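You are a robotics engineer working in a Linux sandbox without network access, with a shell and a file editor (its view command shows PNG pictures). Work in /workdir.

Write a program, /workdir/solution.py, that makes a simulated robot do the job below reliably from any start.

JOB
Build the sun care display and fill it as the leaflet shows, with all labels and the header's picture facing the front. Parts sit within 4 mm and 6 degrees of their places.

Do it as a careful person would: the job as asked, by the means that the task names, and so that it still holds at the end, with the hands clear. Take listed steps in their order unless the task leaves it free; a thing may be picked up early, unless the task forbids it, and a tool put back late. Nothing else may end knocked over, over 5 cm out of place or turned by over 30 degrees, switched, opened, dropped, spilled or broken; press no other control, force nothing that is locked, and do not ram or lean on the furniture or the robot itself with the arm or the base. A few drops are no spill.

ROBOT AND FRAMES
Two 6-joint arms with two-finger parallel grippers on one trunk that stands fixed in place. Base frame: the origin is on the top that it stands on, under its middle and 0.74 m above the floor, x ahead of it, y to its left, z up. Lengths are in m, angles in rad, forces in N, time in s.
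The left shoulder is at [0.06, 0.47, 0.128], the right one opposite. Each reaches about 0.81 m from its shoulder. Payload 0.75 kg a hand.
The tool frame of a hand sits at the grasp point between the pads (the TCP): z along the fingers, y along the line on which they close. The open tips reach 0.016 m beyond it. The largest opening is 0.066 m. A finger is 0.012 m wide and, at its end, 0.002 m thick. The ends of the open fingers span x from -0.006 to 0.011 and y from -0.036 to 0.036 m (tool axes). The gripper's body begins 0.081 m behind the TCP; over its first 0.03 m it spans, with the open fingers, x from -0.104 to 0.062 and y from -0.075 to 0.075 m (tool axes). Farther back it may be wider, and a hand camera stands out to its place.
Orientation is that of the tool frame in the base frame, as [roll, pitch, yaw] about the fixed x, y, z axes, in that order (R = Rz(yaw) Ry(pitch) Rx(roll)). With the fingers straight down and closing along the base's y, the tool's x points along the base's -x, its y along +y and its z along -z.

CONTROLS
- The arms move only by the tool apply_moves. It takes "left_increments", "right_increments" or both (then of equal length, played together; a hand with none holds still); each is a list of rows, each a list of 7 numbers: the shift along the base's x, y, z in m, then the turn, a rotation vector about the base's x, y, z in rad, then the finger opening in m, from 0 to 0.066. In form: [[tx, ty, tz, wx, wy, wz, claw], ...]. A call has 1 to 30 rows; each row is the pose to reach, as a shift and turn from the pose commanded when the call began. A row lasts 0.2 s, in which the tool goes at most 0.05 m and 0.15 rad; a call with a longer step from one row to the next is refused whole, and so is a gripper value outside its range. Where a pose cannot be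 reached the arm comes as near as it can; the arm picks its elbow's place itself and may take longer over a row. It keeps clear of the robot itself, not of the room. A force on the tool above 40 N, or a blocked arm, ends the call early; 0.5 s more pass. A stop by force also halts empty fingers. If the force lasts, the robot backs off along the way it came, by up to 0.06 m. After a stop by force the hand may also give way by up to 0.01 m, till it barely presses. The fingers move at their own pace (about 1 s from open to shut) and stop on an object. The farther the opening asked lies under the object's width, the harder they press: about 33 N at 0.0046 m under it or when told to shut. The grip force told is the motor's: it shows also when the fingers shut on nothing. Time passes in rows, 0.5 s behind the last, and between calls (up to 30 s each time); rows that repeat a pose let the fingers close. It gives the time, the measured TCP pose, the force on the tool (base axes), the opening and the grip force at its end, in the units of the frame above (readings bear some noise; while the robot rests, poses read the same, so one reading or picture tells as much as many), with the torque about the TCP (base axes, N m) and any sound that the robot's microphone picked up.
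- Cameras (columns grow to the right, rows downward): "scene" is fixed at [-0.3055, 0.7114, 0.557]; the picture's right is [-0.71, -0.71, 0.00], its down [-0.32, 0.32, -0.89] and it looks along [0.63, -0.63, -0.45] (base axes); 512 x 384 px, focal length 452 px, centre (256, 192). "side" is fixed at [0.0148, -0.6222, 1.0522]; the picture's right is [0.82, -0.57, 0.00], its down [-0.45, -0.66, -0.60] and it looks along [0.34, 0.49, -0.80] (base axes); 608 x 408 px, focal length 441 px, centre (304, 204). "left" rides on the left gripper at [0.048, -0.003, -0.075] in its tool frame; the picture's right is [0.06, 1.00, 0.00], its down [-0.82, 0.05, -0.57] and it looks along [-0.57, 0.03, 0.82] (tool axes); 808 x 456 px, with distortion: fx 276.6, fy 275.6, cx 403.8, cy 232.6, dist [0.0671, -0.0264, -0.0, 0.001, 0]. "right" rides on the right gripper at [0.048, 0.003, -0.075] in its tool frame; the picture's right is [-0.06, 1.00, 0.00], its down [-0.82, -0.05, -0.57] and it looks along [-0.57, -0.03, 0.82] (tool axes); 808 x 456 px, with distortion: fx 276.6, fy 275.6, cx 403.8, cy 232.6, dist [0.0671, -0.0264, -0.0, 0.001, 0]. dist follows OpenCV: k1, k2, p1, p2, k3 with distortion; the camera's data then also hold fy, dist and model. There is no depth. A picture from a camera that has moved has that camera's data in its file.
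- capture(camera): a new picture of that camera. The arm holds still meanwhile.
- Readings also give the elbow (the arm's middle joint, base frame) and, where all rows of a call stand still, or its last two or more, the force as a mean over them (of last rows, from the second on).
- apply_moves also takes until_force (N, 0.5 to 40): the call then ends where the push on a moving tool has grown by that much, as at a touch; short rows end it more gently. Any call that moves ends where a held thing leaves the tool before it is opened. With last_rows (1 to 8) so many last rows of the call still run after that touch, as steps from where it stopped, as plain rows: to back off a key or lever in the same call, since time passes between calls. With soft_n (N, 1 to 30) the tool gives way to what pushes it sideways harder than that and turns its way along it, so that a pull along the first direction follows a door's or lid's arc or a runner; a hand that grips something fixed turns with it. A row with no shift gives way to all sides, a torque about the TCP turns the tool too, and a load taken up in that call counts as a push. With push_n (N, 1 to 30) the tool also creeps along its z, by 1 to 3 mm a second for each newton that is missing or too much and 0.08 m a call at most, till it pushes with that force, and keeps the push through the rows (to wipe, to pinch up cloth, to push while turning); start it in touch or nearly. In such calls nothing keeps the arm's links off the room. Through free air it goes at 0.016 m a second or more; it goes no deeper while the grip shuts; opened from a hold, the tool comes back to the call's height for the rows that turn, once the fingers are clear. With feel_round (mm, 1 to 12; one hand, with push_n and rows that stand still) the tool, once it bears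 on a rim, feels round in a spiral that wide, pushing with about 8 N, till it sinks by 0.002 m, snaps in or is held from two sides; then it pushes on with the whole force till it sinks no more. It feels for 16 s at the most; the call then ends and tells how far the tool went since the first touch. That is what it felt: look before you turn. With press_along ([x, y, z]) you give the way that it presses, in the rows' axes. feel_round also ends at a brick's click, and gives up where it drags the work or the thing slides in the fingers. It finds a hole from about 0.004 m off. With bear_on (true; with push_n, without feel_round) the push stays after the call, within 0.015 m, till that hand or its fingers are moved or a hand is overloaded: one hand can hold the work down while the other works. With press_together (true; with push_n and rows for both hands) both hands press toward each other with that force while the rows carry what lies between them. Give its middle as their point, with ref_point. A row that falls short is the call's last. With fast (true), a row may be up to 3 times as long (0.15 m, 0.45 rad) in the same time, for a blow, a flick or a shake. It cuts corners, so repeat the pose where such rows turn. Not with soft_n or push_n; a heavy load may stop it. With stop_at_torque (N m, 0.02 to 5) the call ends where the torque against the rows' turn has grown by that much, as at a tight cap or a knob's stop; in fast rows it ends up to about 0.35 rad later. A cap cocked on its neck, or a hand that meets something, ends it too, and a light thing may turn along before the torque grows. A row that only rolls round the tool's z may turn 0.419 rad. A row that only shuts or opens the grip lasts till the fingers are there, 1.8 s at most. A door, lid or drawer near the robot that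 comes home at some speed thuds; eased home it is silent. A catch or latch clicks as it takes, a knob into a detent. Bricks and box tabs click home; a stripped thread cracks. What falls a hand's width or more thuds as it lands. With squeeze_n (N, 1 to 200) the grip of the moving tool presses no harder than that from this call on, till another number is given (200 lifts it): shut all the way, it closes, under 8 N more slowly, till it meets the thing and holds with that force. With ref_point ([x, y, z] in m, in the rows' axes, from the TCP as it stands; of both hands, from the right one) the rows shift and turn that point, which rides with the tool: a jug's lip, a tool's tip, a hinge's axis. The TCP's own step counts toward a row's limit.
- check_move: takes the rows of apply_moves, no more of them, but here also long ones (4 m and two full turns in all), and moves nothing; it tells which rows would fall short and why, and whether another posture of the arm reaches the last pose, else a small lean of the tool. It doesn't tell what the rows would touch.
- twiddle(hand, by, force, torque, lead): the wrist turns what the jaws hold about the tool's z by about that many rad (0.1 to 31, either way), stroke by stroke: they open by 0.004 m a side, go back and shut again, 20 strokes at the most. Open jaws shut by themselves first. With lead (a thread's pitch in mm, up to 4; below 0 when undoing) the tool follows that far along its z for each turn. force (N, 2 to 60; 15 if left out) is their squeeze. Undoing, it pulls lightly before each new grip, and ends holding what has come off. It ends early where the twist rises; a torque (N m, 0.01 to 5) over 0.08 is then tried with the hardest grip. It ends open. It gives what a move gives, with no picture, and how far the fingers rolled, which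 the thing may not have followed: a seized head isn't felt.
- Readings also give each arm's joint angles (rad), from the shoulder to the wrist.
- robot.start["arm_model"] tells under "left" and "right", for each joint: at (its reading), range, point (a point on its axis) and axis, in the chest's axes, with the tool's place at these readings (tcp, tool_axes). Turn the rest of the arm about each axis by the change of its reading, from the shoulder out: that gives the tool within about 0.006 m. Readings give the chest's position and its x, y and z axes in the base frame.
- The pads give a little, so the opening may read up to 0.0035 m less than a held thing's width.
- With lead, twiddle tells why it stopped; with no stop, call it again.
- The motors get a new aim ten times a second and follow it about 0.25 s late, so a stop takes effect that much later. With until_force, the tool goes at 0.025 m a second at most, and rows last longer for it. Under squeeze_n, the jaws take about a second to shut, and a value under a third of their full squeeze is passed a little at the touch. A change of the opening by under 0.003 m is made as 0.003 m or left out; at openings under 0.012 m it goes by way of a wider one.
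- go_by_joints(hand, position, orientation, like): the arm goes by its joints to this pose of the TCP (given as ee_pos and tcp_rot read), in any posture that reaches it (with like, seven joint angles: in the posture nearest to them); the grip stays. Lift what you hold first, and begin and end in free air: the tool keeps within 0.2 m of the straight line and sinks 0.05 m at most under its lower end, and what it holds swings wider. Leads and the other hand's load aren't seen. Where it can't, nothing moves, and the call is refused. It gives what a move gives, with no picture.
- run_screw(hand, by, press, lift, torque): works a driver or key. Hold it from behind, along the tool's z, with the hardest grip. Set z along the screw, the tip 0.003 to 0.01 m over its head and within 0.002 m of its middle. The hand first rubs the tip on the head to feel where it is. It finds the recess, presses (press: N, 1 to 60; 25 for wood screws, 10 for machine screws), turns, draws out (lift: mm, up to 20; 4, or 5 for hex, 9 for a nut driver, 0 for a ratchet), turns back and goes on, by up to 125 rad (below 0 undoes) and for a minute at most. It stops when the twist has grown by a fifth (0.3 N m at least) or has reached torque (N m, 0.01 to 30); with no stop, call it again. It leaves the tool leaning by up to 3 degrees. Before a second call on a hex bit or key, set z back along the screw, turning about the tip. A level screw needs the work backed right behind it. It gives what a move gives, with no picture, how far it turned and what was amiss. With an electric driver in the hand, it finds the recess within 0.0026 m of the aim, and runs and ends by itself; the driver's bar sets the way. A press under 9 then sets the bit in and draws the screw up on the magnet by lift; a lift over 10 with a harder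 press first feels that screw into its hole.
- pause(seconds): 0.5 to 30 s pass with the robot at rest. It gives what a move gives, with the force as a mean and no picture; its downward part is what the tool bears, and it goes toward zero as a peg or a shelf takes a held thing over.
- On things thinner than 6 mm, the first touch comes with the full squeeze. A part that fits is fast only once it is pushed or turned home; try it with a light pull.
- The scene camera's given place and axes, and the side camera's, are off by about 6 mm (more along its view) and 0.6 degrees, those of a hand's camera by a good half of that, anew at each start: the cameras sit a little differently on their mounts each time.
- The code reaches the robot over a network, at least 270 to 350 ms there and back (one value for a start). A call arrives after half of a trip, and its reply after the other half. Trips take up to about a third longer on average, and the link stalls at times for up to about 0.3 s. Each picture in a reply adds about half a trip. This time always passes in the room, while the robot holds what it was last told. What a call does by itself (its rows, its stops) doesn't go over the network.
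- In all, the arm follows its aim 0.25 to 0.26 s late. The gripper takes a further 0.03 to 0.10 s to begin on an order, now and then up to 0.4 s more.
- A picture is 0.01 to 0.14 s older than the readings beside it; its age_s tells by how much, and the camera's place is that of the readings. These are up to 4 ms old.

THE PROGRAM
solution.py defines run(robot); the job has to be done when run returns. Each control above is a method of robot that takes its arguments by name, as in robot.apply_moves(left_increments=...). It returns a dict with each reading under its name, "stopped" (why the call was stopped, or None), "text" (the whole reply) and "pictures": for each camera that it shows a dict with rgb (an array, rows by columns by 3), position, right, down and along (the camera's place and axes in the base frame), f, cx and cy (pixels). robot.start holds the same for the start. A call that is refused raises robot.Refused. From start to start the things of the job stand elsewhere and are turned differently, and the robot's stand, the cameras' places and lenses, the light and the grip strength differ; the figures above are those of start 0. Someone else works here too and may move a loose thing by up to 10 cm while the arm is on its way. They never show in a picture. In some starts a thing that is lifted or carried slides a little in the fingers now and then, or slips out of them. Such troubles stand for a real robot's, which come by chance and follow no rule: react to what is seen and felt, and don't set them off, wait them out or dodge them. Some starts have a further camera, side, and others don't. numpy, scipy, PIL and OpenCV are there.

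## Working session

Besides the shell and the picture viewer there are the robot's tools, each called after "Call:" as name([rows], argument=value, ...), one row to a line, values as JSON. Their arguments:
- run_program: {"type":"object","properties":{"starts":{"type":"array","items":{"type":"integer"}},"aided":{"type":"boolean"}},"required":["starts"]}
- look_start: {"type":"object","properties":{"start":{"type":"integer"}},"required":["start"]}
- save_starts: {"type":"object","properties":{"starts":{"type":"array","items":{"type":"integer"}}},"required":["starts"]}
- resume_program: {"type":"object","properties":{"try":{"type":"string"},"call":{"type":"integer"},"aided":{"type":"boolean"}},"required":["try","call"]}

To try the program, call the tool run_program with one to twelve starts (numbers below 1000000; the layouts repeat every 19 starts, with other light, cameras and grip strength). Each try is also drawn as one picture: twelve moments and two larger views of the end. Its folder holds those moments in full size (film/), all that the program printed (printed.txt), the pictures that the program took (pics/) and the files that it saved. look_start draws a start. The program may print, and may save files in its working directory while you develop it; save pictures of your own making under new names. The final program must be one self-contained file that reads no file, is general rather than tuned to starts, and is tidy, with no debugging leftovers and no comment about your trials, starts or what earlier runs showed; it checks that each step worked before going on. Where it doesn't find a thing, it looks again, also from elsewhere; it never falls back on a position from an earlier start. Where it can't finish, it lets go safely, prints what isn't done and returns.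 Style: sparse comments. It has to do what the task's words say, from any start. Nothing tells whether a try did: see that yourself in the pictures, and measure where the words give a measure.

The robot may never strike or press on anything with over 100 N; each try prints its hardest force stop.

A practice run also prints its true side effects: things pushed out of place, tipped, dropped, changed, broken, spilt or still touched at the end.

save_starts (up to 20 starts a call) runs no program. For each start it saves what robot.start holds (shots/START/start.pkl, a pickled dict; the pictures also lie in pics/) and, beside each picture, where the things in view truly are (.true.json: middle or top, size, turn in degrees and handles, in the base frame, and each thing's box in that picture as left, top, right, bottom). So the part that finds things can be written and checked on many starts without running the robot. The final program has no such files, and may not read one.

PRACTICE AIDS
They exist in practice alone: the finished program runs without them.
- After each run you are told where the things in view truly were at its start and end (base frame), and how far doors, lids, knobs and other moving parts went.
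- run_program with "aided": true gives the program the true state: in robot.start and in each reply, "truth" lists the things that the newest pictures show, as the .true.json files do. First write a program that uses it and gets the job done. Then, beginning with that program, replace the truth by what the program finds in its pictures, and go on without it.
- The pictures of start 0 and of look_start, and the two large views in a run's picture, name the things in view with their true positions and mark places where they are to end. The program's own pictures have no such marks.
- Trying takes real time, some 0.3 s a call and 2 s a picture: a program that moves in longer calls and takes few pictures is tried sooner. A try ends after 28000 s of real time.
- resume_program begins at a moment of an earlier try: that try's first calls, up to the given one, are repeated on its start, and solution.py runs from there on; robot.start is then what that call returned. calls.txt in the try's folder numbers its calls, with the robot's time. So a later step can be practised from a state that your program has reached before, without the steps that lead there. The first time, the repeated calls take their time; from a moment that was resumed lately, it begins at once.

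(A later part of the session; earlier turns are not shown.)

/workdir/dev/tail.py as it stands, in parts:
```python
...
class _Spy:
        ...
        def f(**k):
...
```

Call:
run_program(starts=[44,45,46,47,48,49,50,51,52,53,54,55], aided=true)

```text
start 44: the program ran to its end; ended at 3378 s after 783 calls; force stops 0; side effects: none; picture: runs/024_start44/film.png
truly, at the start (base frame, m): shelf support middle [0.267, 0.347, 0.044], turned -54.0 degrees; shelf support middle [0.302, 0.298, 0.044], turned -54.0 degrees; display shelf middle [0.507, -0.388, 0.007], turned 90.0 degrees; header board middle [0.506, 0.124, 0.108], turned -96.0 degrees; sun topper middle [0.357, 0.221, 0.04], turned -54.0 degrees; yellow tester tube middle [0.356, -0.337, 0.056], turned 175.0 degrees; orange tester tube middle [0.177, -0.281, 0.056], turned 138.0 degrees; blue tester tube middle [0.281, -0.376, 0.056], turned -122.0 degrees; green tester bottle middle [0.46, -0.6, 0.044], turned -43.0 degrees; white tester bottle middle [0.425, -0.376, 0.044], turned -7.0 degrees; cooling mask carton middle [0.302, -0.447, 0.041], turned -180.0 degrees; lip balm stick middle [0.289, -0.308, 0.035], turned 32.0 degrees; lip balm stick middle [0.615, -0.064, 0.035], turned -68.0 degrees; display plinth middle [0.335, -0.07, 0.013], turned -90.0 degrees; slotted board holder middle [0.51, 0.123, 0.011], turned -96.0 degrees; slotted part holder middle [0.319, 0.273, 0.011], turned -54.0 degrees
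truly, at the end (base frame, m): shelf support middle [0.363, -0.187, 0.048], turned 90.0 degrees; shelf support middle [0.363, 0.048, 0.048], turned -90.0 degrees; display shelf middle [0.363, -0.07, 0.073], turned 90.0 degrees; header board middle [0.408, -0.07, 0.108], turned -90.0 degrees; sun topper middle [0.412, -0.069, 0.211], turned -90.0 degrees; yellow tester tube middle [0.356, -0.337, 0.056], turned 175.0 degrees; orange tester tube middle [0.177, -0.281, 0.056], turned 138.0 degrees; blue tester tube middle [0.281, -0.376, 0.056], turned -122.0 degrees; green tester bottle middle [0.363, 0.002, 0.115], turned -92.0 degrees; white tester bottle middle [0.376, -0.122, 0.106], turned -52.0 degrees; cooling mask carton middle [0.361, -0.069, 0.113], turned -90.0 degrees; lip balm stick middle [0.289, -0.308, 0.035], turned 32.0 degrees; lip balm stick middle [0.615, -0.064, 0.035], turned -68.0 degrees; sun stick carton middle [0.24, 0.8, 0.009], turned 7.0 degrees
Stopped because the white bottle is not in its place: the white bottle cannot be made out. Not done: white bottle, yellow tube, orange tube, blue tube, lip balm, lip balm
TROUBLE:18 ENTER:14 RELOCATE:15 left the:0 INDUCED:3 DRAG:0 calls 783 pics 327 t 3378 cpu 1457 done 7

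start 45: the program ran to its end; ended at 1807 s after 718 calls; force stops 0; side effects: none; picture: runs/024_start45/film.png
truly, at the start (base frame, m): shelf support middle [0.355, 0.4, 0.044], turned -64.0 degrees; shelf support middle [0.381, 0.346, 0.044], turned -64.0 degrees; display shelf middle [0.277, -0.374, 0.007], turned -84.0 degrees; header board middle [0.553, 0.144, 0.108], turned -93.0 degrees; sun topper middle [0.423, 0.26, 0.04], turned -64.0 degrees; yellow tester tube middle [0.472, -0.133, 0.056], turned -155.0 degrees; orange tester tube middle [0.583, -0.098, 0.056], turned 151.0 degrees; blue tester tube middle [0.094, -0.26, 0.056], turned -90.0 degrees; green tester bottle middle [0.42, -0.536, 0.044], turned -140.0 degrees; white tester bottle middle [0.439, -0.304, 0.044], turned 3.0 degrees; cooling mask carton middle [0.489, -0.195, 0.041], turned 171.0 degrees; lip balm stick middle [0.479, -0.408, 0.035], turned -50.0 degrees; lip balm stick middle [0.515, -0.25, 0.035], turned -39.0 degrees; display plinth middle [0.335, -0.02, 0.013], turned -90.0 degrees; slotted part holder middle [0.394, 0.319, 0.011], turned -64.0 degrees; slotted board holder middle [0.557, 0.143, 0.011], turned -93.0 degrees
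truly, at the end (base frame, m): shelf support middle [0.363, -0.138, 0.048], turned -90.0 degrees; shelf support middle [0.363, 0.098, 0.048], turned -90.0 degrees; display shelf middle [0.363, -0.02, 0.073], turned 90.0 degrees; header board middle [0.405, -0.021, 0.109], turned -90.0 degrees; sun topper middle [0.405, -0.021, 0.211], turned -90.0 degrees; yellow tester tube middle [0.291, 0.041, 0.07], turned -90.0 degrees; orange tester tube middle [0.29, -0.02, 0.07], turned -90.0 degrees; blue tester tube middle [0.291, -0.081, 0.07], turned -90.0 degrees; green tester bottle middle [0.363, 0.053, 0.115], turned -91.0 degrees; white tester bottle middle [0.362, -0.091, 0.115], turned -90.0 degrees; cooling mask carton middle [0.362, -0.019, 0.112], turned -90.0 degrees; lip balm stick middle [0.291, 0.101, 0.049], turned 0.0 degrees; lip balm stick middle [0.291, -0.141, 0.049], turned -8.0 degrees; slotted part holder middle [0.395, 0.319, 0.011], turned -64.0 degrees
TROUBLE:5 ENTER:15 RELOCATE:5 left the:0 INDUCED:3 DRAG:2 calls 718 pics 290 t 1807 cpu 295 done 13

start 46: the program ran to its end; ended at 1758 s after 691 calls; force stops 0; side effects: none; picture: runs/024_start46/film.png
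truly, at the start (base frame, m): shelf support middle [0.326, 0.433, 0.044], turned -89.0 degrees; shelf support middle [0.326, 0.373, 0.044], turned -89.0 degrees; display shelf middle [0.193, -0.322, 0.007], turned 94.0 degrees; header board middle [0.557, 0.137, 0.108], turned -88.0 degrees; sun topper middle [0.327, 0.278, 0.04], turned -89.0 degrees; yellow tester tube middle [0.346, -0.477, 0.056], turned 166.0 degrees; orange tester tube middle [0.479, -0.093, 0.056], turned 68.0 degrees; blue tester tube middle [0.491, -0.286, 0.056], turned 63.0 degrees; green tester bottle middle [0.331, -0.246, 0.044], turned -149.0 degrees; white tester bottle middle [0.422, -0.334, 0.044], turned 2.0 degrees; cooling mask carton middle [0.426, -0.558, 0.041], turned -128.0 degrees; lip balm stick middle [0.497, -0.405, 0.035], turned 171.0 degrees; lip balm stick middle [0.571, -0.051, 0.035], turned 76.0 degrees; display plinth middle [0.335, -0.02, 0.013], turned -90.0 degrees; slotted part holder middle [0.327, 0.343, 0.011], turned -89.0 degrees; slotted board holder middle [0.561, 0.137, 0.011], turned -88.0 degrees
truly, at the end (base frame, m): shelf support middle [0.363, -0.138, 0.048], turned -90.0 degrees; shelf support middle [0.363, 0.098, 0.048], turned -90.0 degrees; display shelf middle [0.363, -0.02, 0.073], turned -90.0 degrees; header board middle [0.405, -0.019, 0.109], turned -90.0 degrees; sun topper middle [0.405, -0.019, 0.211], turned 90.0 degrees; yellow tester tube middle [0.291, 0.041, 0.07], turned -90.0 degrees; orange tester tube middle [0.292, -0.02, 0.07], turned -90.0 degrees; blue tester tube middle [0.291, -0.081, 0.07], turned -90.0 degrees; green tester bottle middle [0.363, 0.053, 0.115], turned -92.0 degrees; white tester bottle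 middle [0.363, -0.091, 0.115], turned -90.0 degrees; cooling mask carton middle [0.362, -0.019, 0.112], turned -90.0 degrees; lip balm stick middle [0.29, 0.102, 0.049], turned -142.0 degrees; lip balm stick middle [0.291, -0.141, 0.049], turned 45.0 degrees; slotted part holder middle [0.325, 0.344, 0.011], turned -89.0 degrees
TROUBLE:3 ENTER:18 RELOCATE:3 left the:0 INDUCED:3 DRAG:0 calls 691 pics 288 t 1758 cpu 260 done 13

start 47: the program ran to its end; ended at 4161 s after 1152 calls; force stops 0; side effects: none; picture: runs/024_start47/film.png
truly, at the start (base frame, m): shelf support middle [0.275, 0.321, 0.044], turned -75.0 degrees; shelf support middle [0.29, 0.263, 0.044], turned -75.0 degrees; display shelf middle [0.278, -0.441, 0.007], turned -92.0 degrees; header board middle [0.539, 0.135, 0.108], turned -69.0 degrees; sun topper middle [0.315, 0.171, 0.04], turned -75.0 degrees; yellow tester tube middle [0.158, -0.281, 0.056], turned -129.0 degrees; orange tester tube middle [0.376, -0.306, 0.056], turned -1.0 degrees; blue tester tube middle [0.416, -0.473, 0.056], turned 168.0 degrees; green tester bottle middle [0.563, -0.125, 0.044], turned -145.0 degrees; white tester bottle middle [0.492, -0.103, 0.044], turned 33.0 degrees; cooling mask carton middle [0.143, -0.067, 0.041], turned 157.0 degrees; lip balm stick middle [0.516, -0.397, 0.035], turned -168.0 degrees; lip balm stick middle [0.385, -0.416, 0.035], turned -12.0 degrees; display plinth middle [0.335, -0.07, 0.013], turned -90.0 degrees; slotted part holder middle [0.298, 0.234, 0.011], turned -75.0 degrees; leaflet middle [0.664, -0.42, 0.133], turned -90.0 degrees
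truly, at the end (base frame, m): shelf support middle [0.363, -0.187, 0.048], turned -90.0 degrees; shelf support middle [0.363, 0.049, 0.048], turned -90.0 degrees; display shelf middle [0.363, -0.07, 0.073], turned -90.0 degrees; header board middle [0.405, -0.07, 0.109], turned -90.0 degrees; sun topper middle [0.405, -0.071, 0.211], turned -90.0 degrees; yellow tester tube middle [0.29, -0.008, 0.07], turned -91.0 degrees; orange tester tube middle [0.307, -0.034, 0.045], turned -62.0 degrees; blue tester tube middle [0.416, -0.473, 0.056], turned 168.0 degrees; green tester bottle middle [0.363, 0.003, 0.115], turned -91.0 degrees; white tester bottle middle [0.364, -0.141, 0.115], turned -91.0 degrees; cooling mask carton middle [0.362, -0.069, 0.112], turned -90.0 degrees; lip balm stick middle [0.516, -0.397, 0.035], turned -168.0 degrees; lip balm stick middle [0.385, -0.416, 0.035], turned -12.0 degrees; sun stick carton middle [0.24, 0.8, 0.009], turned 7.0 degrees
Stopped because the orange tube is not in its place: the orange tube is nowhere to be seen. Not done: orange tube, blue tube, lip balm, lip balm
TROUBLE:19 ENTER:10 RELOCATE:26 left the:0 INDUCED:3 DRAG:0 calls 1152 pics 478 t 4161 cpu 1010 done 9

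start 48: the program ran to its end; ended at 2071 s after 774 calls; force stops 0; side effects: none; picture: runs/024_start48/film.png
truly, at the start (base frame, m): shelf support middle [0.376, 0.398, 0.044], turned -118.0 degrees; shelf support middle [0.347, 0.346, 0.044], turned -118.0 degrees; display shelf middle [0.269, -0.386, 0.007], turned -91.0 degrees; header board middle [0.58, 0.116, 0.108], turned -57.0 degrees; sun topper middle [0.302, 0.262, 0.04], turned -118.0 degrees; yellow tester tube middle [0.34, -0.394, 0.056], turned -113.0 degrees; orange tester tube middle [0.473, -0.166, 0.056], turned 117.0 degrees; blue tester tube middle [0.468, -0.5, 0.056], turned 56.0 degrees; green tester bottle middle [0.094, -0.105, 0.044], turned 142.0 degrees; white tester bottle middle [0.484, -0.417, 0.044], turned 42.0 degrees; cooling mask carton middle [0.488, -0.271, 0.041], turned -147.0 degrees; lip balm stick middle [0.184, -0.285, 0.035], turned -157.0 degrees; lip balm stick middle [0.39, -0.27, 0.035], turned 6.0 degrees; display plinth middle [0.335, -0.02, 0.013], turned -90.0 degrees; slotted board holder middle [0.583, 0.118, 0.011], turned -57.0 degrees; slotted part holder middle [0.333, 0.319, 0.011], turned -118.0 degrees
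truly, at the end (base frame, m): shelf support middle [0.363, -0.138, 0.048], turned -90.0 degrees; shelf support middle [0.363, 0.099, 0.048], turned -90.0 degrees; display shelf middle [0.363, -0.02, 0.073], turned 90.0 degrees; header board middle [0.405, -0.019, 0.109], turned -90.0 degrees; sun topper middle [0.405, -0.019, 0.211], turned 90.0 degrees; yellow tester tube middle [0.291, 0.043, 0.07], turned -90.0 degrees; orange tester tube middle [0.291, -0.019, 0.07], turned -89.0 degrees; blue tester tube middle [0.291, -0.081, 0.07], turned -90.0 degrees; green tester bottle middle [0.363, 0.052, 0.115], turned -90.0 degrees; white tester bottle middle [0.363, -0.091, 0.115], turned -91.0 degrees; cooling mask carton middle [0.363, -0.019, 0.112], turned -90.0 degrees; lip balm stick middle [0.292, -0.141, 0.049], turned -75.0 degrees; lip balm stick middle [0.291, 0.102, 0.049], turned 85.0 degrees; slotted part holder middle [0.333, 0.319, 0.011], turned -118.0 degrees
TROUBLE:6 ENTER:14 RELOCATE:6 left the:1 INDUCED:4 DRAG:2 calls 774 pics 304 t 2071 cpu 300 done 13

start 49: the program ran to its end; ended at 2028 s after 795 calls; force stops 0; side effects: none; picture: runs/024_start49/film.png
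truly, at the start (base frame, m): shelf support middle [0.208, 0.363, 0.044], turned -86.0 degrees; shelf support middle [0.212, 0.303, 0.044], turned -86.0 degrees; display shelf middle [0.212, -0.339, 0.007], turned -92.0 degrees; header board middle [0.54, 0.065, 0.108], turned -121.0 degrees; sun topper middle [0.218, 0.209, 0.04], turned -86.0 degrees; yellow tester tube middle [0.032, -0.091, 0.056], turned -81.0 degrees; orange tester tube middle [0.351, -0.239, 0.056], turned 159.0 degrees; blue tester tube middle [0.373, -0.452, 0.056], turned -102.0 degrees; green tester bottle middle [0.03, -0.24, 0.044], turned 28.0 degrees; white tester bottle middle [0.426, -0.166, 0.044], turned -115.0 degrees; cooling mask carton middle [0.274, -0.522, 0.041], turned -145.0 degrees; lip balm stick middle [0.37, -0.543, 0.035], turned -10.0 degrees; lip balm stick middle [0.406, -0.305, 0.035], turned -124.0 degrees; display plinth middle [0.285, -0.02, 0.013], turned -90.0 degrees; slotted board holder middle [0.543, 0.063, 0.011], turned -121.0 degrees; slotted part holder middle [0.214, 0.273, 0.011], turned -86.0 degrees
truly, at the end (base frame, m): shelf support middle [0.313, -0.138, 0.048], turned 90.0 degrees; shelf support middle [0.313, 0.098, 0.048], turned -90.0 degrees; display shelf middle [0.313, -0.019, 0.073], turned 90.0 degrees; header board middle [0.355, -0.021, 0.109], turned -90.0 degrees; sun topper middle [0.355, -0.021, 0.211], turned 90.0 degrees; yellow tester tube middle [0.241, 0.042, 0.07], turned -90.0 degrees; orange tester tube middle [0.241, -0.02, 0.07], turned -90.0 degrees; blue tester tube middle [0.241, -0.081, 0.07], turned -90.0 degrees; green tester bottle middle [0.313, 0.054, 0.115], turned -91.0 degrees; white tester bottle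 middle [0.314, -0.09, 0.115], turned -87.0 degrees; cooling mask carton middle [0.313, -0.019, 0.112], turned -90.0 degrees; lip balm stick middle [0.241, -0.142, 0.049], turned 70.0 degrees; lip balm stick middle [0.242, 0.102, 0.049], turned -59.0 degrees; pink rugby ball middle [0.58, 0.44, 0.056], turned 93.0 degrees
TROUBLE:7 ENTER:14 RELOCATE:8 left the:0 INDUCED:3 DRAG:1 calls 795 pics 319 t 2028 cpu 306 done 13

start 50: the program ran to its end; ended at 1604 s after 626 calls; force stops 0; side effects: none; picture: runs/024_start50/film.png
truly, at the start (base frame, m): shelf support middle [0.369, 0.318, 0.044], turned -115.0 degrees; shelf support middle [0.343, 0.264, 0.044], turned -115.0 degrees; display shelf middle [0.265, -0.405, 0.007], turned 89.0 degrees; header board middle [0.619, 0.044, 0.108], turned -73.0 degrees; sun topper middle [0.303, 0.178, 0.04], turned -115.0 degrees; yellow tester tube middle [0.525, -0.453, 0.056], turned 82.0 degrees; orange tester tube middle [0.527, -0.182, 0.056], turned -138.0 degrees; blue tester tube middle [0.426, -0.532, 0.056], turned 79.0 degrees; green tester bottle middle [0.427, -0.444, 0.044], turned -127.0 degrees; white tester bottle middle [0.15, -0.336, 0.044], turned -140.0 degrees; cooling mask carton middle [0.352, -0.394, 0.041], turned -159.0 degrees; lip balm stick middle [0.072, -0.334, 0.035], turned 55.0 degrees; lip balm stick middle [0.425, -0.283, 0.035], turned -5.0 degrees; display plinth middle [0.335, -0.07, 0.013], turned -90.0 degrees; slotted part holder middle [0.331, 0.237, 0.011], turned -115.0 degrees; slotted board holder middle [0.623, 0.045, 0.011], turned -73.0 degrees
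truly, at the end (base frame, m): shelf support middle [0.363, -0.188, 0.048], turned -90.0 degrees; shelf support middle [0.363, 0.048, 0.048], turned -90.0 degrees; display shelf middle [0.363, -0.069, 0.073], turned 90.0 degrees; header board middle [0.405, -0.069, 0.109], turned -90.0 degrees; sun topper middle [0.405, -0.069, 0.211], turned -90.0 degrees; yellow tester tube middle [0.291, -0.007, 0.07], turned -90.0 degrees; orange tester tube middle [0.291, -0.069, 0.07], turned -90.0 degrees; blue tester tube middle [0.291, -0.131, 0.07], turned -90.0 degrees; green tester bottle middle [0.363, 0.003, 0.115], turned -91.0 degrees; white tester bottle middle [0.363, -0.141, 0.115], turned -90.0 degrees; cooling mask carton middle [0.364, -0.07, 0.112], turned -90.0 degrees; lip balm stick middle [0.292, -0.191, 0.049], turned -148.0 degrees; lip balm stick middle [0.291, 0.051, 0.049], turned 73.0 degrees
TROUBLE:4 ENTER:16 RELOCATE:4 left the:0 INDUCED:3 DRAG:0 calls 626 pics 264 t 1604 cpu 254 done 13

start 51: the program ran to its end; ended at 4361 s after 833 calls; force stops 0; side effects: none; picture: runs/024_start51/film.png
truly, at the start (base frame, m): shelf support middle [0.354, 0.434, 0.044], turned -107.0 degrees; shelf support middle [0.337, 0.377, 0.044], turned -107.0 degrees; display shelf middle [0.083, -0.192, 0.007], turned 85.0 degrees; header board middle [0.52, 0.178, 0.108], turned -62.0 degrees; sun topper middle [0.309, 0.286, 0.04], turned -107.0 degrees; yellow tester tube middle [0.45, -0.38, 0.056], turned -107.0 degrees; orange tester tube middle [0.285, -0.304, 0.056], turned 119.0 degrees; blue tester tube middle [0.358, -0.22, 0.056], turned 58.0 degrees; green tester bottle middle [0.444, -0.026, 0.044], turned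 103.0 degrees; white tester bottle middle [0.371, -0.376, 0.044], turned 0.0 degrees; cooling mask carton middle [0.253, -0.423, 0.041], turned 128.0 degrees; lip balm stick middle [0.404, -0.438, 0.035], turned -2.0 degrees; lip balm stick middle [0.278, -0.226, 0.035], turned 106.0 degrees; display plinth middle [0.285, 0.03, 0.013], turned -90.0 degrees; slotted board holder middle [0.523, 0.18, 0.011], turned -62.0 degrees; slotted part holder middle [0.328, 0.348, 0.011], turned -107.0 degrees
truly, at the end (base frame, m): shelf support middle [0.313, -0.088, 0.048], turned -90.0 degrees; shelf support middle [0.313, 0.148, 0.048], turned -90.0 degrees; display shelf middle [0.312, 0.029, 0.073], turned -90.0 degrees; header board middle [0.483, 0.004, 0.032], turned -63.0 degrees; sun topper middle [0.309, 0.286, 0.04], turned -107.0 degrees; yellow tester tube middle [0.45, -0.38, 0.056], turned -107.0 degrees; orange tester tube middle [0.285, -0.304, 0.056], turned 119.0 degrees; blue tester tube middle [0.358, -0.22, 0.056], turned 58.0 degrees; green tester bottle middle [0.431, -0.083, 0.017], turned -49.0 degrees; white tester bottle middle [0.371, -0.376, 0.044], turned 0.0 degrees; cooling mask carton middle [0.253, -0.423, 0.041], turned 128.0 degrees; lip balm stick middle [0.404, -0.438, 0.035], turned -2.0 degrees; lip balm stick middle [0.278, -0.226, 0.035], turned 106.0 degrees; slotted part holder middle [0.327, 0.348, 0.011], turned -107.0 degrees; pink rugby ball middle [0.579, 0.494, 0.056], turned 93.0 degrees
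Stopped because the header is not in its place: the header is nowhere to be seen. Not done: header, topper, green bottle, carton, white bottle, yellow tube, orange tube, blue tube, lip balm, lip balm
TROUBLE:17 ENTER:3 RELOCATE:22 left the:0 INDUCED:1 DRAG:0 calls 833 pics 348 t 4361 cpu 1919 done 3

start 52: the program ran to its end; ended at 3358 s after 681 calls; force stops 0; side effects: none; picture: runs/024_start52/film.png
truly, at the start (base frame, m): shelf support middle [0.277, 0.358, 0.044], turned -81.0 degrees; shelf support middle [0.287, 0.299, 0.044], turned -81.0 degrees; display shelf middle [0.107, -0.305, 0.007], turned -5.0 degrees; header board middle [0.471, 0.076, 0.108], turned -70.0 degrees; sun topper middle [0.302, 0.205, 0.04], turned -81.0 degrees; yellow tester tube middle [0.409, -0.233, 0.056], turned -83.0 degrees; orange tester tube middle [0.471, -0.277, 0.056], turned -177.0 degrees; blue tester tube middle [0.439, -0.348, 0.056], turned 95.0 degrees; green tester bottle middle [0.385, -0.508, 0.044], turned 58.0 degrees; white tester bottle middle [0.436, -0.092, 0.044], turned -143.0 degrees; cooling mask carton middle [0.51, -0.145, 0.041], turned -11.0 degrees; lip balm stick middle [0.292, -0.426, 0.035], turned -125.0 degrees; lip balm stick middle [0.138, -0.199, 0.035], turned -94.0 degrees; display plinth middle [0.285, -0.07, 0.013], turned -90.0 degrees; slotted part holder middle [0.292, 0.269, 0.011], turned -81.0 degrees; slotted board holder middle [0.475, 0.078, 0.011], turned -70.0 degrees
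truly, at the end (base frame, m): shelf support middle [0.313, -0.188, 0.048], turned -90.0 degrees; shelf support middle [0.313, 0.048, 0.048], turned 90.0 degrees; display shelf middle [0.152, -0.258, 0.007], turned -17.0 degrees; header board middle [0.471, 0.076, 0.108], turned -70.0 degrees; sun topper middle [0.302, 0.206, 0.04], turned -81.0 degrees; yellow tester tube middle [0.409, -0.233, 0.056], turned -83.0 degrees; orange tester tube middle [0.471, -0.277, 0.056], turned -177.0 degrees; blue tester tube middle [0.439, -0.348, 0.056], turned 95.0 degrees; green tester bottle middle [0.385, -0.508, 0.044], turned 58.0 degrees; white tester bottle middle [0.436, -0.092, 0.044], turned -143.0 degrees; cooling mask carton middle [0.51, -0.145, 0.041], turned -11.0 degrees; lip balm stick middle [0.292, -0.426, 0.035], turned -125.0 degrees; lip balm stick middle [0.147, -0.142, 0.012], turned -6.0 degrees; leaflet middle [0.614, -0.42, 0.133], turned -90.0 degrees; sun stick carton middle [0.19, 0.8, 0.009], turned 7.0 degrees
Stopped because the shelf is not in its place: the shelf is nowhere to be seen. Not done: shelf, header, topper, green bottle, carton, white bottle, yellow tube, orange tube, blue tube, lip balm, lip balm
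TROUBLE:17 ENTER:2 RELOCATE:18 left the:0 INDUCED:1 DRAG:0 calls 681 pics 287 t 3358 cpu 1504 done 2

start 53: the program ran to its end; ended at 6038 s after 1498 calls; force stops 0; side effects: none; picture: runs/024_start53/film.png
truly, at the start (base frame, m): shelf support middle [0.444, 0.38, 0.044], turned -102.0 degrees; shelf support middle [0.432, 0.321, 0.044], turned -102.0 degrees; display shelf middle [0.326, -0.407, 0.007], turned -164.0 degrees; header board middle [0.579, 0.128, 0.108], turned -90.0 degrees; sun topper middle [0.412, 0.228, 0.04], turned -102.0 degrees; yellow tester tube middle [0.501, -0.426, 0.056], turned -86.0 degrees; orange tester tube middle [0.422, -0.261, 0.056], turned -135.0 degrees; blue tester tube middle [0.494, -0.528, 0.056], turned -27.0 degrees; green tester bottle middle [0.511, -0.246, 0.044], turned 39.0 degrees; white tester bottle middle [0.572, -0.092, 0.044], turned 8.0 degrees; cooling mask carton middle [0.127, -0.22, 0.041], turned -74.0 degrees; lip balm stick middle [0.353, -0.215, 0.035], turned -60.0 degrees; lip balm stick middle [0.201, 0.033, 0.035], turned -58.0 degrees; display plinth middle [0.335, -0.02, 0.013], turned -90.0 degrees; slotted part holder middle [0.426, 0.292, 0.011], turned -102.0 degrees; slotted board holder middle [0.583, 0.128, 0.011], turned -90.0 degrees
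truly, at the end (base frame, m): shelf support middle [0.363, -0.138, 0.048], turned -90.0 degrees; shelf support middle [0.363, 0.098, 0.048], turned 90.0 degrees; display shelf middle [0.363, -0.02, 0.073], turned -90.0 degrees; header board middle [0.408, -0.021, 0.109], turned -90.0 degrees; sun topper middle [0.084, -0.144, 0.026], turned 27.0 degrees; yellow tester tube middle [0.501, -0.426, 0.056], turned -86.0 degrees; orange tester tube middle [0.422, -0.261, 0.056], turned -135.0 degrees; blue tester tube middle [0.494, -0.528, 0.056], turned -27.0 degrees; green tester bottle middle [0.511, -0.246, 0.044], turned 39.0 degrees; white tester bottle middle [0.572, -0.092, 0.044], turned 8.0 degrees; cooling mask carton middle [0.127, -0.22, 0.041], turned -74.0 degrees; lip balm stick middle [0.353, -0.215, 0.035], turned -60.0 degrees; lip balm stick middle [0.201, 0.033, 0.035], turned -58.0 degrees
Stopped because the topper is not in its place: the topper is not where it was. Not done: topper, green bottle, carton, white bottle, yellow tube, orange tube, blue tube, lip balm, lip balm
TROUBLE:20 ENTER:7 RELOCATE:103 left the:0 INDUCED:2 DRAG:4 calls 1498 pics 629 t 6037 cpu 2017 done 4

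start 54: the program ran to its end; ended at 1964 s after 745 calls; force stops 0; side effects: none; picture: runs/024_start54/film.png
truly, at the start (base frame, m): shelf support middle [0.248, 0.335, 0.044], turned -79.0 degrees; shelf support middle [0.259, 0.276, 0.044], turned -79.0 degrees; display shelf middle [0.256, -0.51, 0.007], turned 79.0 degrees; header board middle [0.573, 0.055, 0.108], turned -112.0 degrees; sun topper middle [0.277, 0.183, 0.04], turned -79.0 degrees; yellow tester tube middle [0.397, -0.441, 0.056], turned 6.0 degrees; orange tester tube middle [0.412, -0.583, 0.056], turned 17.0 degrees; blue tester tube middle [0.14, -0.079, 0.056], turned -120.0 degrees; green tester bottle middle [0.432, -0.517, 0.044], turned 80.0 degrees; white tester bottle middle [0.214, -0.323, 0.044], turned 144.0 degrees; cooling mask carton middle [0.34, -0.278, 0.041], turned -141.0 degrees; lip balm stick middle [0.411, -0.358, 0.035], turned 135.0 degrees; lip balm stick middle [0.487, -0.191, 0.035], turned 141.0 degrees; display plinth middle [0.335, -0.07, 0.013], turned -90.0 degrees; slotted part holder middle [0.265, 0.246, 0.011], turned -79.0 degrees; slotted board holder middle [0.577, 0.054, 0.011], turned -112.0 degrees
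truly, at the end (base frame, m): shelf support middle [0.363, -0.188, 0.048], turned 90.0 degrees; shelf support middle [0.363, 0.048, 0.048], turned -90.0 degrees; display shelf middle [0.362, -0.069, 0.073], turned -90.0 degrees; header board middle [0.405, -0.07, 0.109], turned -90.0 degrees; sun topper middle [0.405, -0.071, 0.211], turned -90.0 degrees; yellow tester tube middle [0.291, -0.007, 0.07], turned -90.0 degrees; orange tester tube middle [0.291, -0.069, 0.07], turned -89.0 degrees; blue tester tube middle [0.291, -0.133, 0.07], turned -90.0 degrees; green tester bottle middle [0.361, 0.003, 0.115], turned -91.0 degrees; white tester bottle middle [0.363, -0.141, 0.115], turned -90.0 degrees; cooling mask carton middle [0.362, -0.068, 0.112], turned -90.0 degrees; lip balm stick middle [0.291, -0.191, 0.049], turned 176.0 degrees; lip balm stick middle [0.291, 0.052, 0.049], turned 97.0 degrees; sun stick carton middle [0.24, 0.8, 0.009], turned 7.0 degrees
TROUBLE:6 ENTER:18 RELOCATE:7 left the:0 INDUCED:3 DRAG:2 calls 745 pics 305 t 1964 cpu 314 done 13

start 55: the program ran to its end; ended at 1672 s after 656 calls; force stops 0; side effects: none; picture: runs/024_start55/film.png
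truly, at the start (base frame, m): shelf support middle [0.261, 0.501, 0.044], turned -94.0 degrees; shelf support middle [0.256, 0.441, 0.044], turned -94.0 degrees; display shelf middle [0.267, -0.234, 0.007], turned -87.0 degrees; header board middle [0.557, 0.267, 0.108], turned -98.0 degrees; sun topper middle [0.249, 0.346, 0.04], turned -94.0 degrees; yellow tester tube middle [0.388, -0.356, 0.056], turned -34.0 degrees; orange tester tube middle [0.513, 0.04, 0.056], turned -40.0 degrees; blue tester tube middle [0.454, -0.271, 0.056], turned -33.0 degrees; green tester bottle middle [0.388, -0.158, 0.044], turned 63.0 degrees; white tester bottle middle [0.156, -0.295, 0.044], turned -152.0 degrees; cooling mask carton middle [0.344, -0.272, 0.041], turned 72.0 degrees; lip balm stick middle [0.5, -0.185, 0.035], turned 104.0 degrees; lip balm stick middle [0.185, 0.025, 0.035], turned 146.0 degrees; display plinth middle [0.335, 0.08, 0.013], turned -90.0 degrees; slotted part holder middle [0.254, 0.411, 0.011], turned -94.0 degrees; slotted board holder middle [0.561, 0.266, 0.011], turned -98.0 degrees
truly, at the end (base frame, m): shelf support middle [0.363, -0.038, 0.048], turned -90.0 degrees; shelf support middle [0.363, 0.198, 0.048], turned -90.0 degrees; display shelf middle [0.363, 0.079, 0.073], turned -90.0 degrees; header board middle [0.405, 0.08, 0.109], turned -90.0 degrees; sun topper middle [0.405, 0.079, 0.211], turned 90.0 degrees; yellow tester tube middle [0.291, 0.143, 0.07], turned -90.0 degrees; orange tester tube middle [0.291, 0.079, 0.07], turned -90.0 degrees; blue tester tube middle [0.291, 0.019, 0.07], turned -90.0 degrees; green tester bottle middle [0.363, 0.152, 0.115], turned -89.0 degrees; white tester bottle middle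 [0.363, 0.008, 0.115], turned -90.0 degrees; cooling mask carton middle [0.363, 0.079, 0.112], turned -90.0 degrees; lip balm stick middle [0.291, -0.042, 0.049], turned 136.0 degrees; lip balm stick middle [0.292, 0.202, 0.049], turned 26.0 degrees; slotted part holder middle [0.254, 0.411, 0.011], turned -94.0 degrees
TROUBLE:5 ENTER:13 RELOCATE:4 left the:0 INDUCED:3 DRAG:1 calls 656 pics 265 t 1672 cpu 259 done 13
```

```bash
cd /workdir; for s in 44 47 52 53; do echo == $s; grep -n "INDUCED\|TROUBLE\|DRAG\|search.*True\|plan " runs/024_start$s/log.txt | awk -F: '$1>60' | grep -A14 -m1 -n "XXXX" ; done; grep -n "INDUCED\|TROUBLE\|DRAG\|search\|plan " runs/024_start52/log.txt | sed -n '16,32p' | cut -c1-170; echo; grep -n "INDUCED\|TROUBLE\|DRAG\|search\|plan " runs/024_start53/log.txt | sed -n '26,62p' | cut -c1-170
```

```text
== 44
== 47
== 52
== 53
116:  75  215.1  plan 0.0 L w6 spot[0 0 46] z[0.00 0.00 -1.00] 
171: 106  293.7  plan 1.6 R w56 spot[30 0 11] z[-0.67 0.00 -0.74] 
184: 115  311.8   INDUCED DROP [185 -235 151]
185: 118  322.3   TROUBLE the arm stopped: the held thing left the tool _go/go
208: 128  346.2    search shelf False [144 -259 7] 
214: 130  357.6    search shelf False [140 -260 7] 
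220: 132  371.2    search shelf False [141 -261 7] 
226: 134  382.4    search shelf False [141 -258 7] 
233: 137  402.1    search shelf False [141 -259 7] 
239: 139  410.5    search shelf False [144 -255 7] 
245: 141  419.6    search shelf False [142 -259 7] 
251: 143  429.1    search shelf False [142 -261 7] 
258: 146  449.5    search shelf False [142 -257 7] 
264: 148  462.4    search shelf False [141 -261 7] 
270: 150  473.7    search shelf False [142 -259 8] 
276: 152  487.8    search shelf False [143 -259 7] 
277: 152  487.8    TROUBLE the shelf is nowhere to be seen relocate

378: 222  586.4    search topper False [496 162 26] 
385: 224  599.3    search topper True [495 167 31] err[2.4 8.9 5.4] 3.6d lean 5.8/154
408: 233  631.5    search topper True [493 169 33] err[0.3 11.0 7.3] 1.4d lean 7.4/154
428: 241  661.6    search topper True [491 164 30] err[-2.2 5.6 3.6] -2.1d lean 15.4/154
451: 250  698.9    search topper True [492 168 29] err[-1.1 9.6 3.5] -0.7d lean 9.5/154
476: 261  744.2    search topper False [489 167 26] 
483: 263  756.0    search topper True [493 165 29] err[0.2 7.4 2.7] 0.3d lean 2.2/154
506: 272  789.8    search topper False [496 162 26] 
513: 274  799.5    search topper True [492 171 28] err[-1.5 12.9 1.6] -0.5d lean 12.4/154
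533: 283  829.4    search topper False [493 170 28] 
539: 285  840.1    search topper False [496 162 26] 
546: 287  853.7    search topper False [491 161 26] 
553: 289  870.4    search topper True [494 171 28] err[1.3 12.8 1.9] 2.6d lean 5.0/154
573: 299  911.0    search topper True [494 162 26] err[1.1 3.9 0.3] 1.3d lean 0.0/154
598: 310  952.6    search topper True [499 158 30] err[6.5 0.4 4.2] 6.1d lean 15.7/154
621: 318  973.7    search topper True [491 164 28] err[-1.6 5.7 2.1] -3.0d lean 8.7/154
644: 327 1007.2    search topper True [494 164 27] err[1.1 5.6 0.6] 1.6d lean 5.9/154
645: 327 1007.2   TROUBLE the topper cannot be made out inspect
669: 335 1035.0    search topper False [496 166 26] 
676: 337 1044.3    search topper True [495 154 30] err[2.2 -4.2 4.5] 2.3d lean 11.6/154
699: 345 1071.0    search topper False [492 173 26] 
705: 347 1089.4    search topper True [493 159 26] err[-0.0 0.9 0.3] -0.4d lean 0.0/154
728: 357 1129.6    search topper True [493 167 27] err[-0.1 8.6 0.5] 0.2d lean 1.7/154
737: 360 1145.7  plan 1.9 L w12 spot[0 0 39] z[-0.67 0.00 -0.74] 
743: 363 1158.4   TROUBLE the topper is not where it was pick/grasp/confirm
767: 372 1185.8    search topper True [493 166 26] err[0.1 7.6 0.3] 0.9d lean 0.0/154
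790: 381 1217.2    search topper True [488 157 27] err[-5.0 -1.3 1.4] -5.5d lean 12.6/154
813: 390 1249.4    search topper False [488 166 26] 
819: 393 1268.4    search topper True [485 169 25] err[-8.5 10.6 -0.8] -7.7d lean 18.8/154
852: 407 1327.7    search topper True [490 157 29] err[-3.0 -1.4 3.1] -4.1d lean 10.9/154
875: 416 1360.1    search topper True [490 162 29] err[-3.2 4.5 2.9] -3.3d lean 9.2/154
898: 424 1387.8    search topper True [483 160 27] err[-10.3 1.7 1.4] -83.5d lean 142.4/154
907: 427 1411.2  TROUBLE there is no grip for the topper plan
908: 427 1411.2  DRAG topper
915: 431 1429.5   TROUBLE the topper is not where it was drag
942: 443 1461.6    search topper True [499 167 28] err[5.8 9.2 2.4] 14.2d lean 14.4/154
965: 452 1494.5    search topper False [496 171 26] 
```

View /workdir/runs/024_start52/film.png

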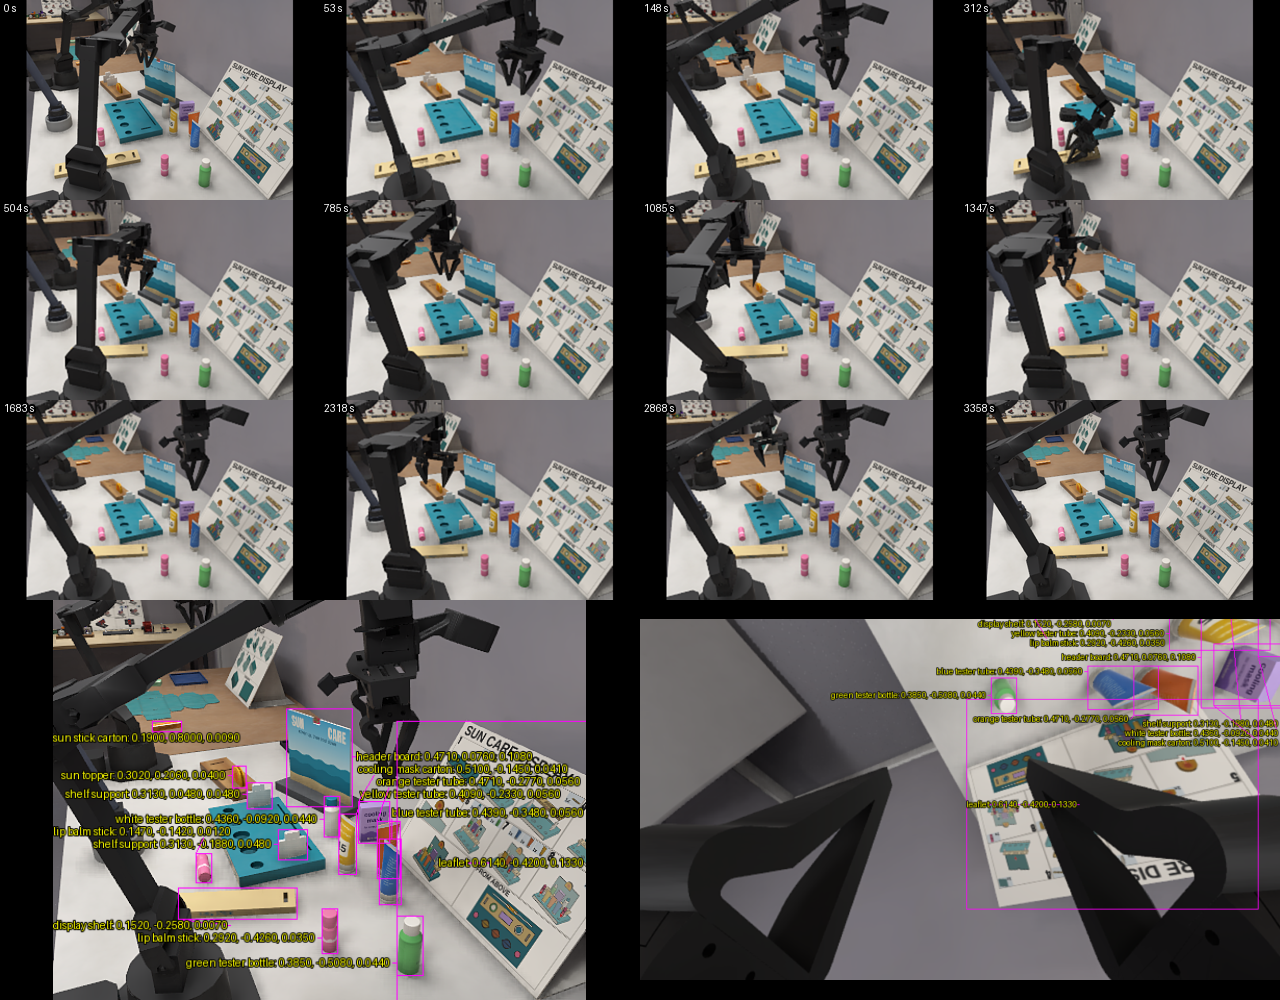

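```bash
cd /workdir && for s in 44 47; do echo == $s; awk '/INDUCED/{n++} n>=2' runs/024_start$s/log.txt | grep "INDUCED\|TROUBLE\|DRAG\|search\|plan " | cut -c1-150 | awk 'NR<=26' ; done; python3 - <<'EOF'
import cv2,glob,numpy as np
ims=[]
for s in (44,47,53,51):
    fs=sorted(glob.glob(f'/workdir/runs/024_start{s}/pics/*.png'),key=lambda f:int(f.split('/')[-1].split('_')[0]))
    ims.append(np.hstack([cv2.resize(cv2.imread(f),None,fx=.6,fy=.6,interpolation=cv2.INTER_AREA) for f in (fs[-9],fs[-5],fs[-2])]))
cv2.imwrite('/workdir/tmp/a.png',np.vstack(ims))
EOF
```

```text
== 44
 316  786.2   INDUCED LEAN
 327  815.4  plan 0.2 R w24 spot[0 0 80] z[-0.20 0.35 -0.91] 
 356  879.4  plan 1.8 R w60 spot[0 0 68] z[0.00 0.17 -0.98] 
 394  962.7  plan 0.2 R w24 spot[0 0 80] z[-0.05 0.20 -0.98] 
 405  984.6   INDUCED DROP [366 -135 190]
 408  997.9   TROUBLE the arm stopped: the held thing left the tool _go/go
 419 1025.8    search white bottle False [359 -139 139] 
 421 1033.2    search white bottle False [359 -139 139] 
 423 1040.5    search white bottle False [259 -103 43] 
 426 1062.1    search white bottle False [409 -242 29] 
 429 1084.0    search white bottle False [409 -242 29] 
 431 1088.5    search white bottle False [258 -101 43] 
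 433 1102.8    search white bottle False [559 -531 18] 
 433 1102.8    search white bottle False [311 -219 42] 
 437 1138.2    search white bottle True [577 -549 42] err[200.9 -427.0 -64.3] 108.7d lean 84.3/60
 447 1182.4    search white bottle False [550 -261 16] 
 449 1197.8    search white bottle False [547 -318 16] 
 452 1215.9    search white bottle False [452 -215 21] 
 454 1233.7    search white bottle False [539 -327 16] 
 455 1249.5    search white bottle False [463 -205 47] 
 457 1264.7    search white bottle False [441 -207 28] 
 459 1279.6    search white bottle False [254 -114 43] 
 461 1293.5    search white bottle False [541 -490 16] 
 464 1316.1    search white bottle False [259 -116 43] 
 466 1335.5    search white bottle False [543 -550 25] 
 468 1356.0    search white bottle False [541 -552 16] 
== 47
 343  908.2   INDUCED DROP [377 -187 343]
 347  926.5   TROUBLE the arm stopped: the held thing left the tool _go/go
 358  955.2    search white bottle True [520 -254 19] err[-4.0 -3.6 1.9] -1.2d lean 87.7/90
 370  997.9  plan 20.1 R w34 spot[0 0 52] z[0.24 -0.90 0.37] STAGE [138 -128]
 390 1049.5  plan 3.4 L w24 spot[0 0 80] z[0.84 -0.22 -0.50] STAGE [160 -180]
 415 1126.3  plan 0.1 R w24 spot[0 0 80] z[0.00 0.00 -1.00] 
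 447 1201.9  plan 0.0 R w8 spot[0 0 106] z[0.00 0.00 -1.00] 
 479 1275.2  plan 0.0 R w8 spot[0 0 106] z[0.00 0.00 -1.00] 
 488 1292.2   INDUCED DROP [286 -69 161]
 491 1304.6   TROUBLE the arm stopped: the held thing left the tool _go/go
 503 1340.7    search orange tube False [303 -60 82] 
 505 1353.0    search orange tube False [312 -40 82] 
 508 1368.6    search orange tube False [310 -46 82] 
 510 1382.9    search orange tube False [307 -50 84] 
 513 1398.5    search orange tube False [314 -32 82] 
 515 1408.4    search orange tube False [316 -29 82] 
 517 1417.3    search orange tube False [316 -29 82] 
 519 1422.9    search orange tube False [317 -14 82] 
 522 1437.5    search orange tube False [317 -14 82] 
 524 1446.5    search orange tube False [154 202 58] 
 526 1453.4    search orange tube False [154 202 58] 
 528 1458.8    search orange tube False [288 -55 84] 
 528 1458.8    TROUBLE the orange tube is nowhere to be seen relocate
 535 1484.9    search orange tube False [308 -63 85] 
 538 1498.5    search orange tube False [308 -32 84] 
 540 1507.9    search orange tube False [329 220 37] 
```

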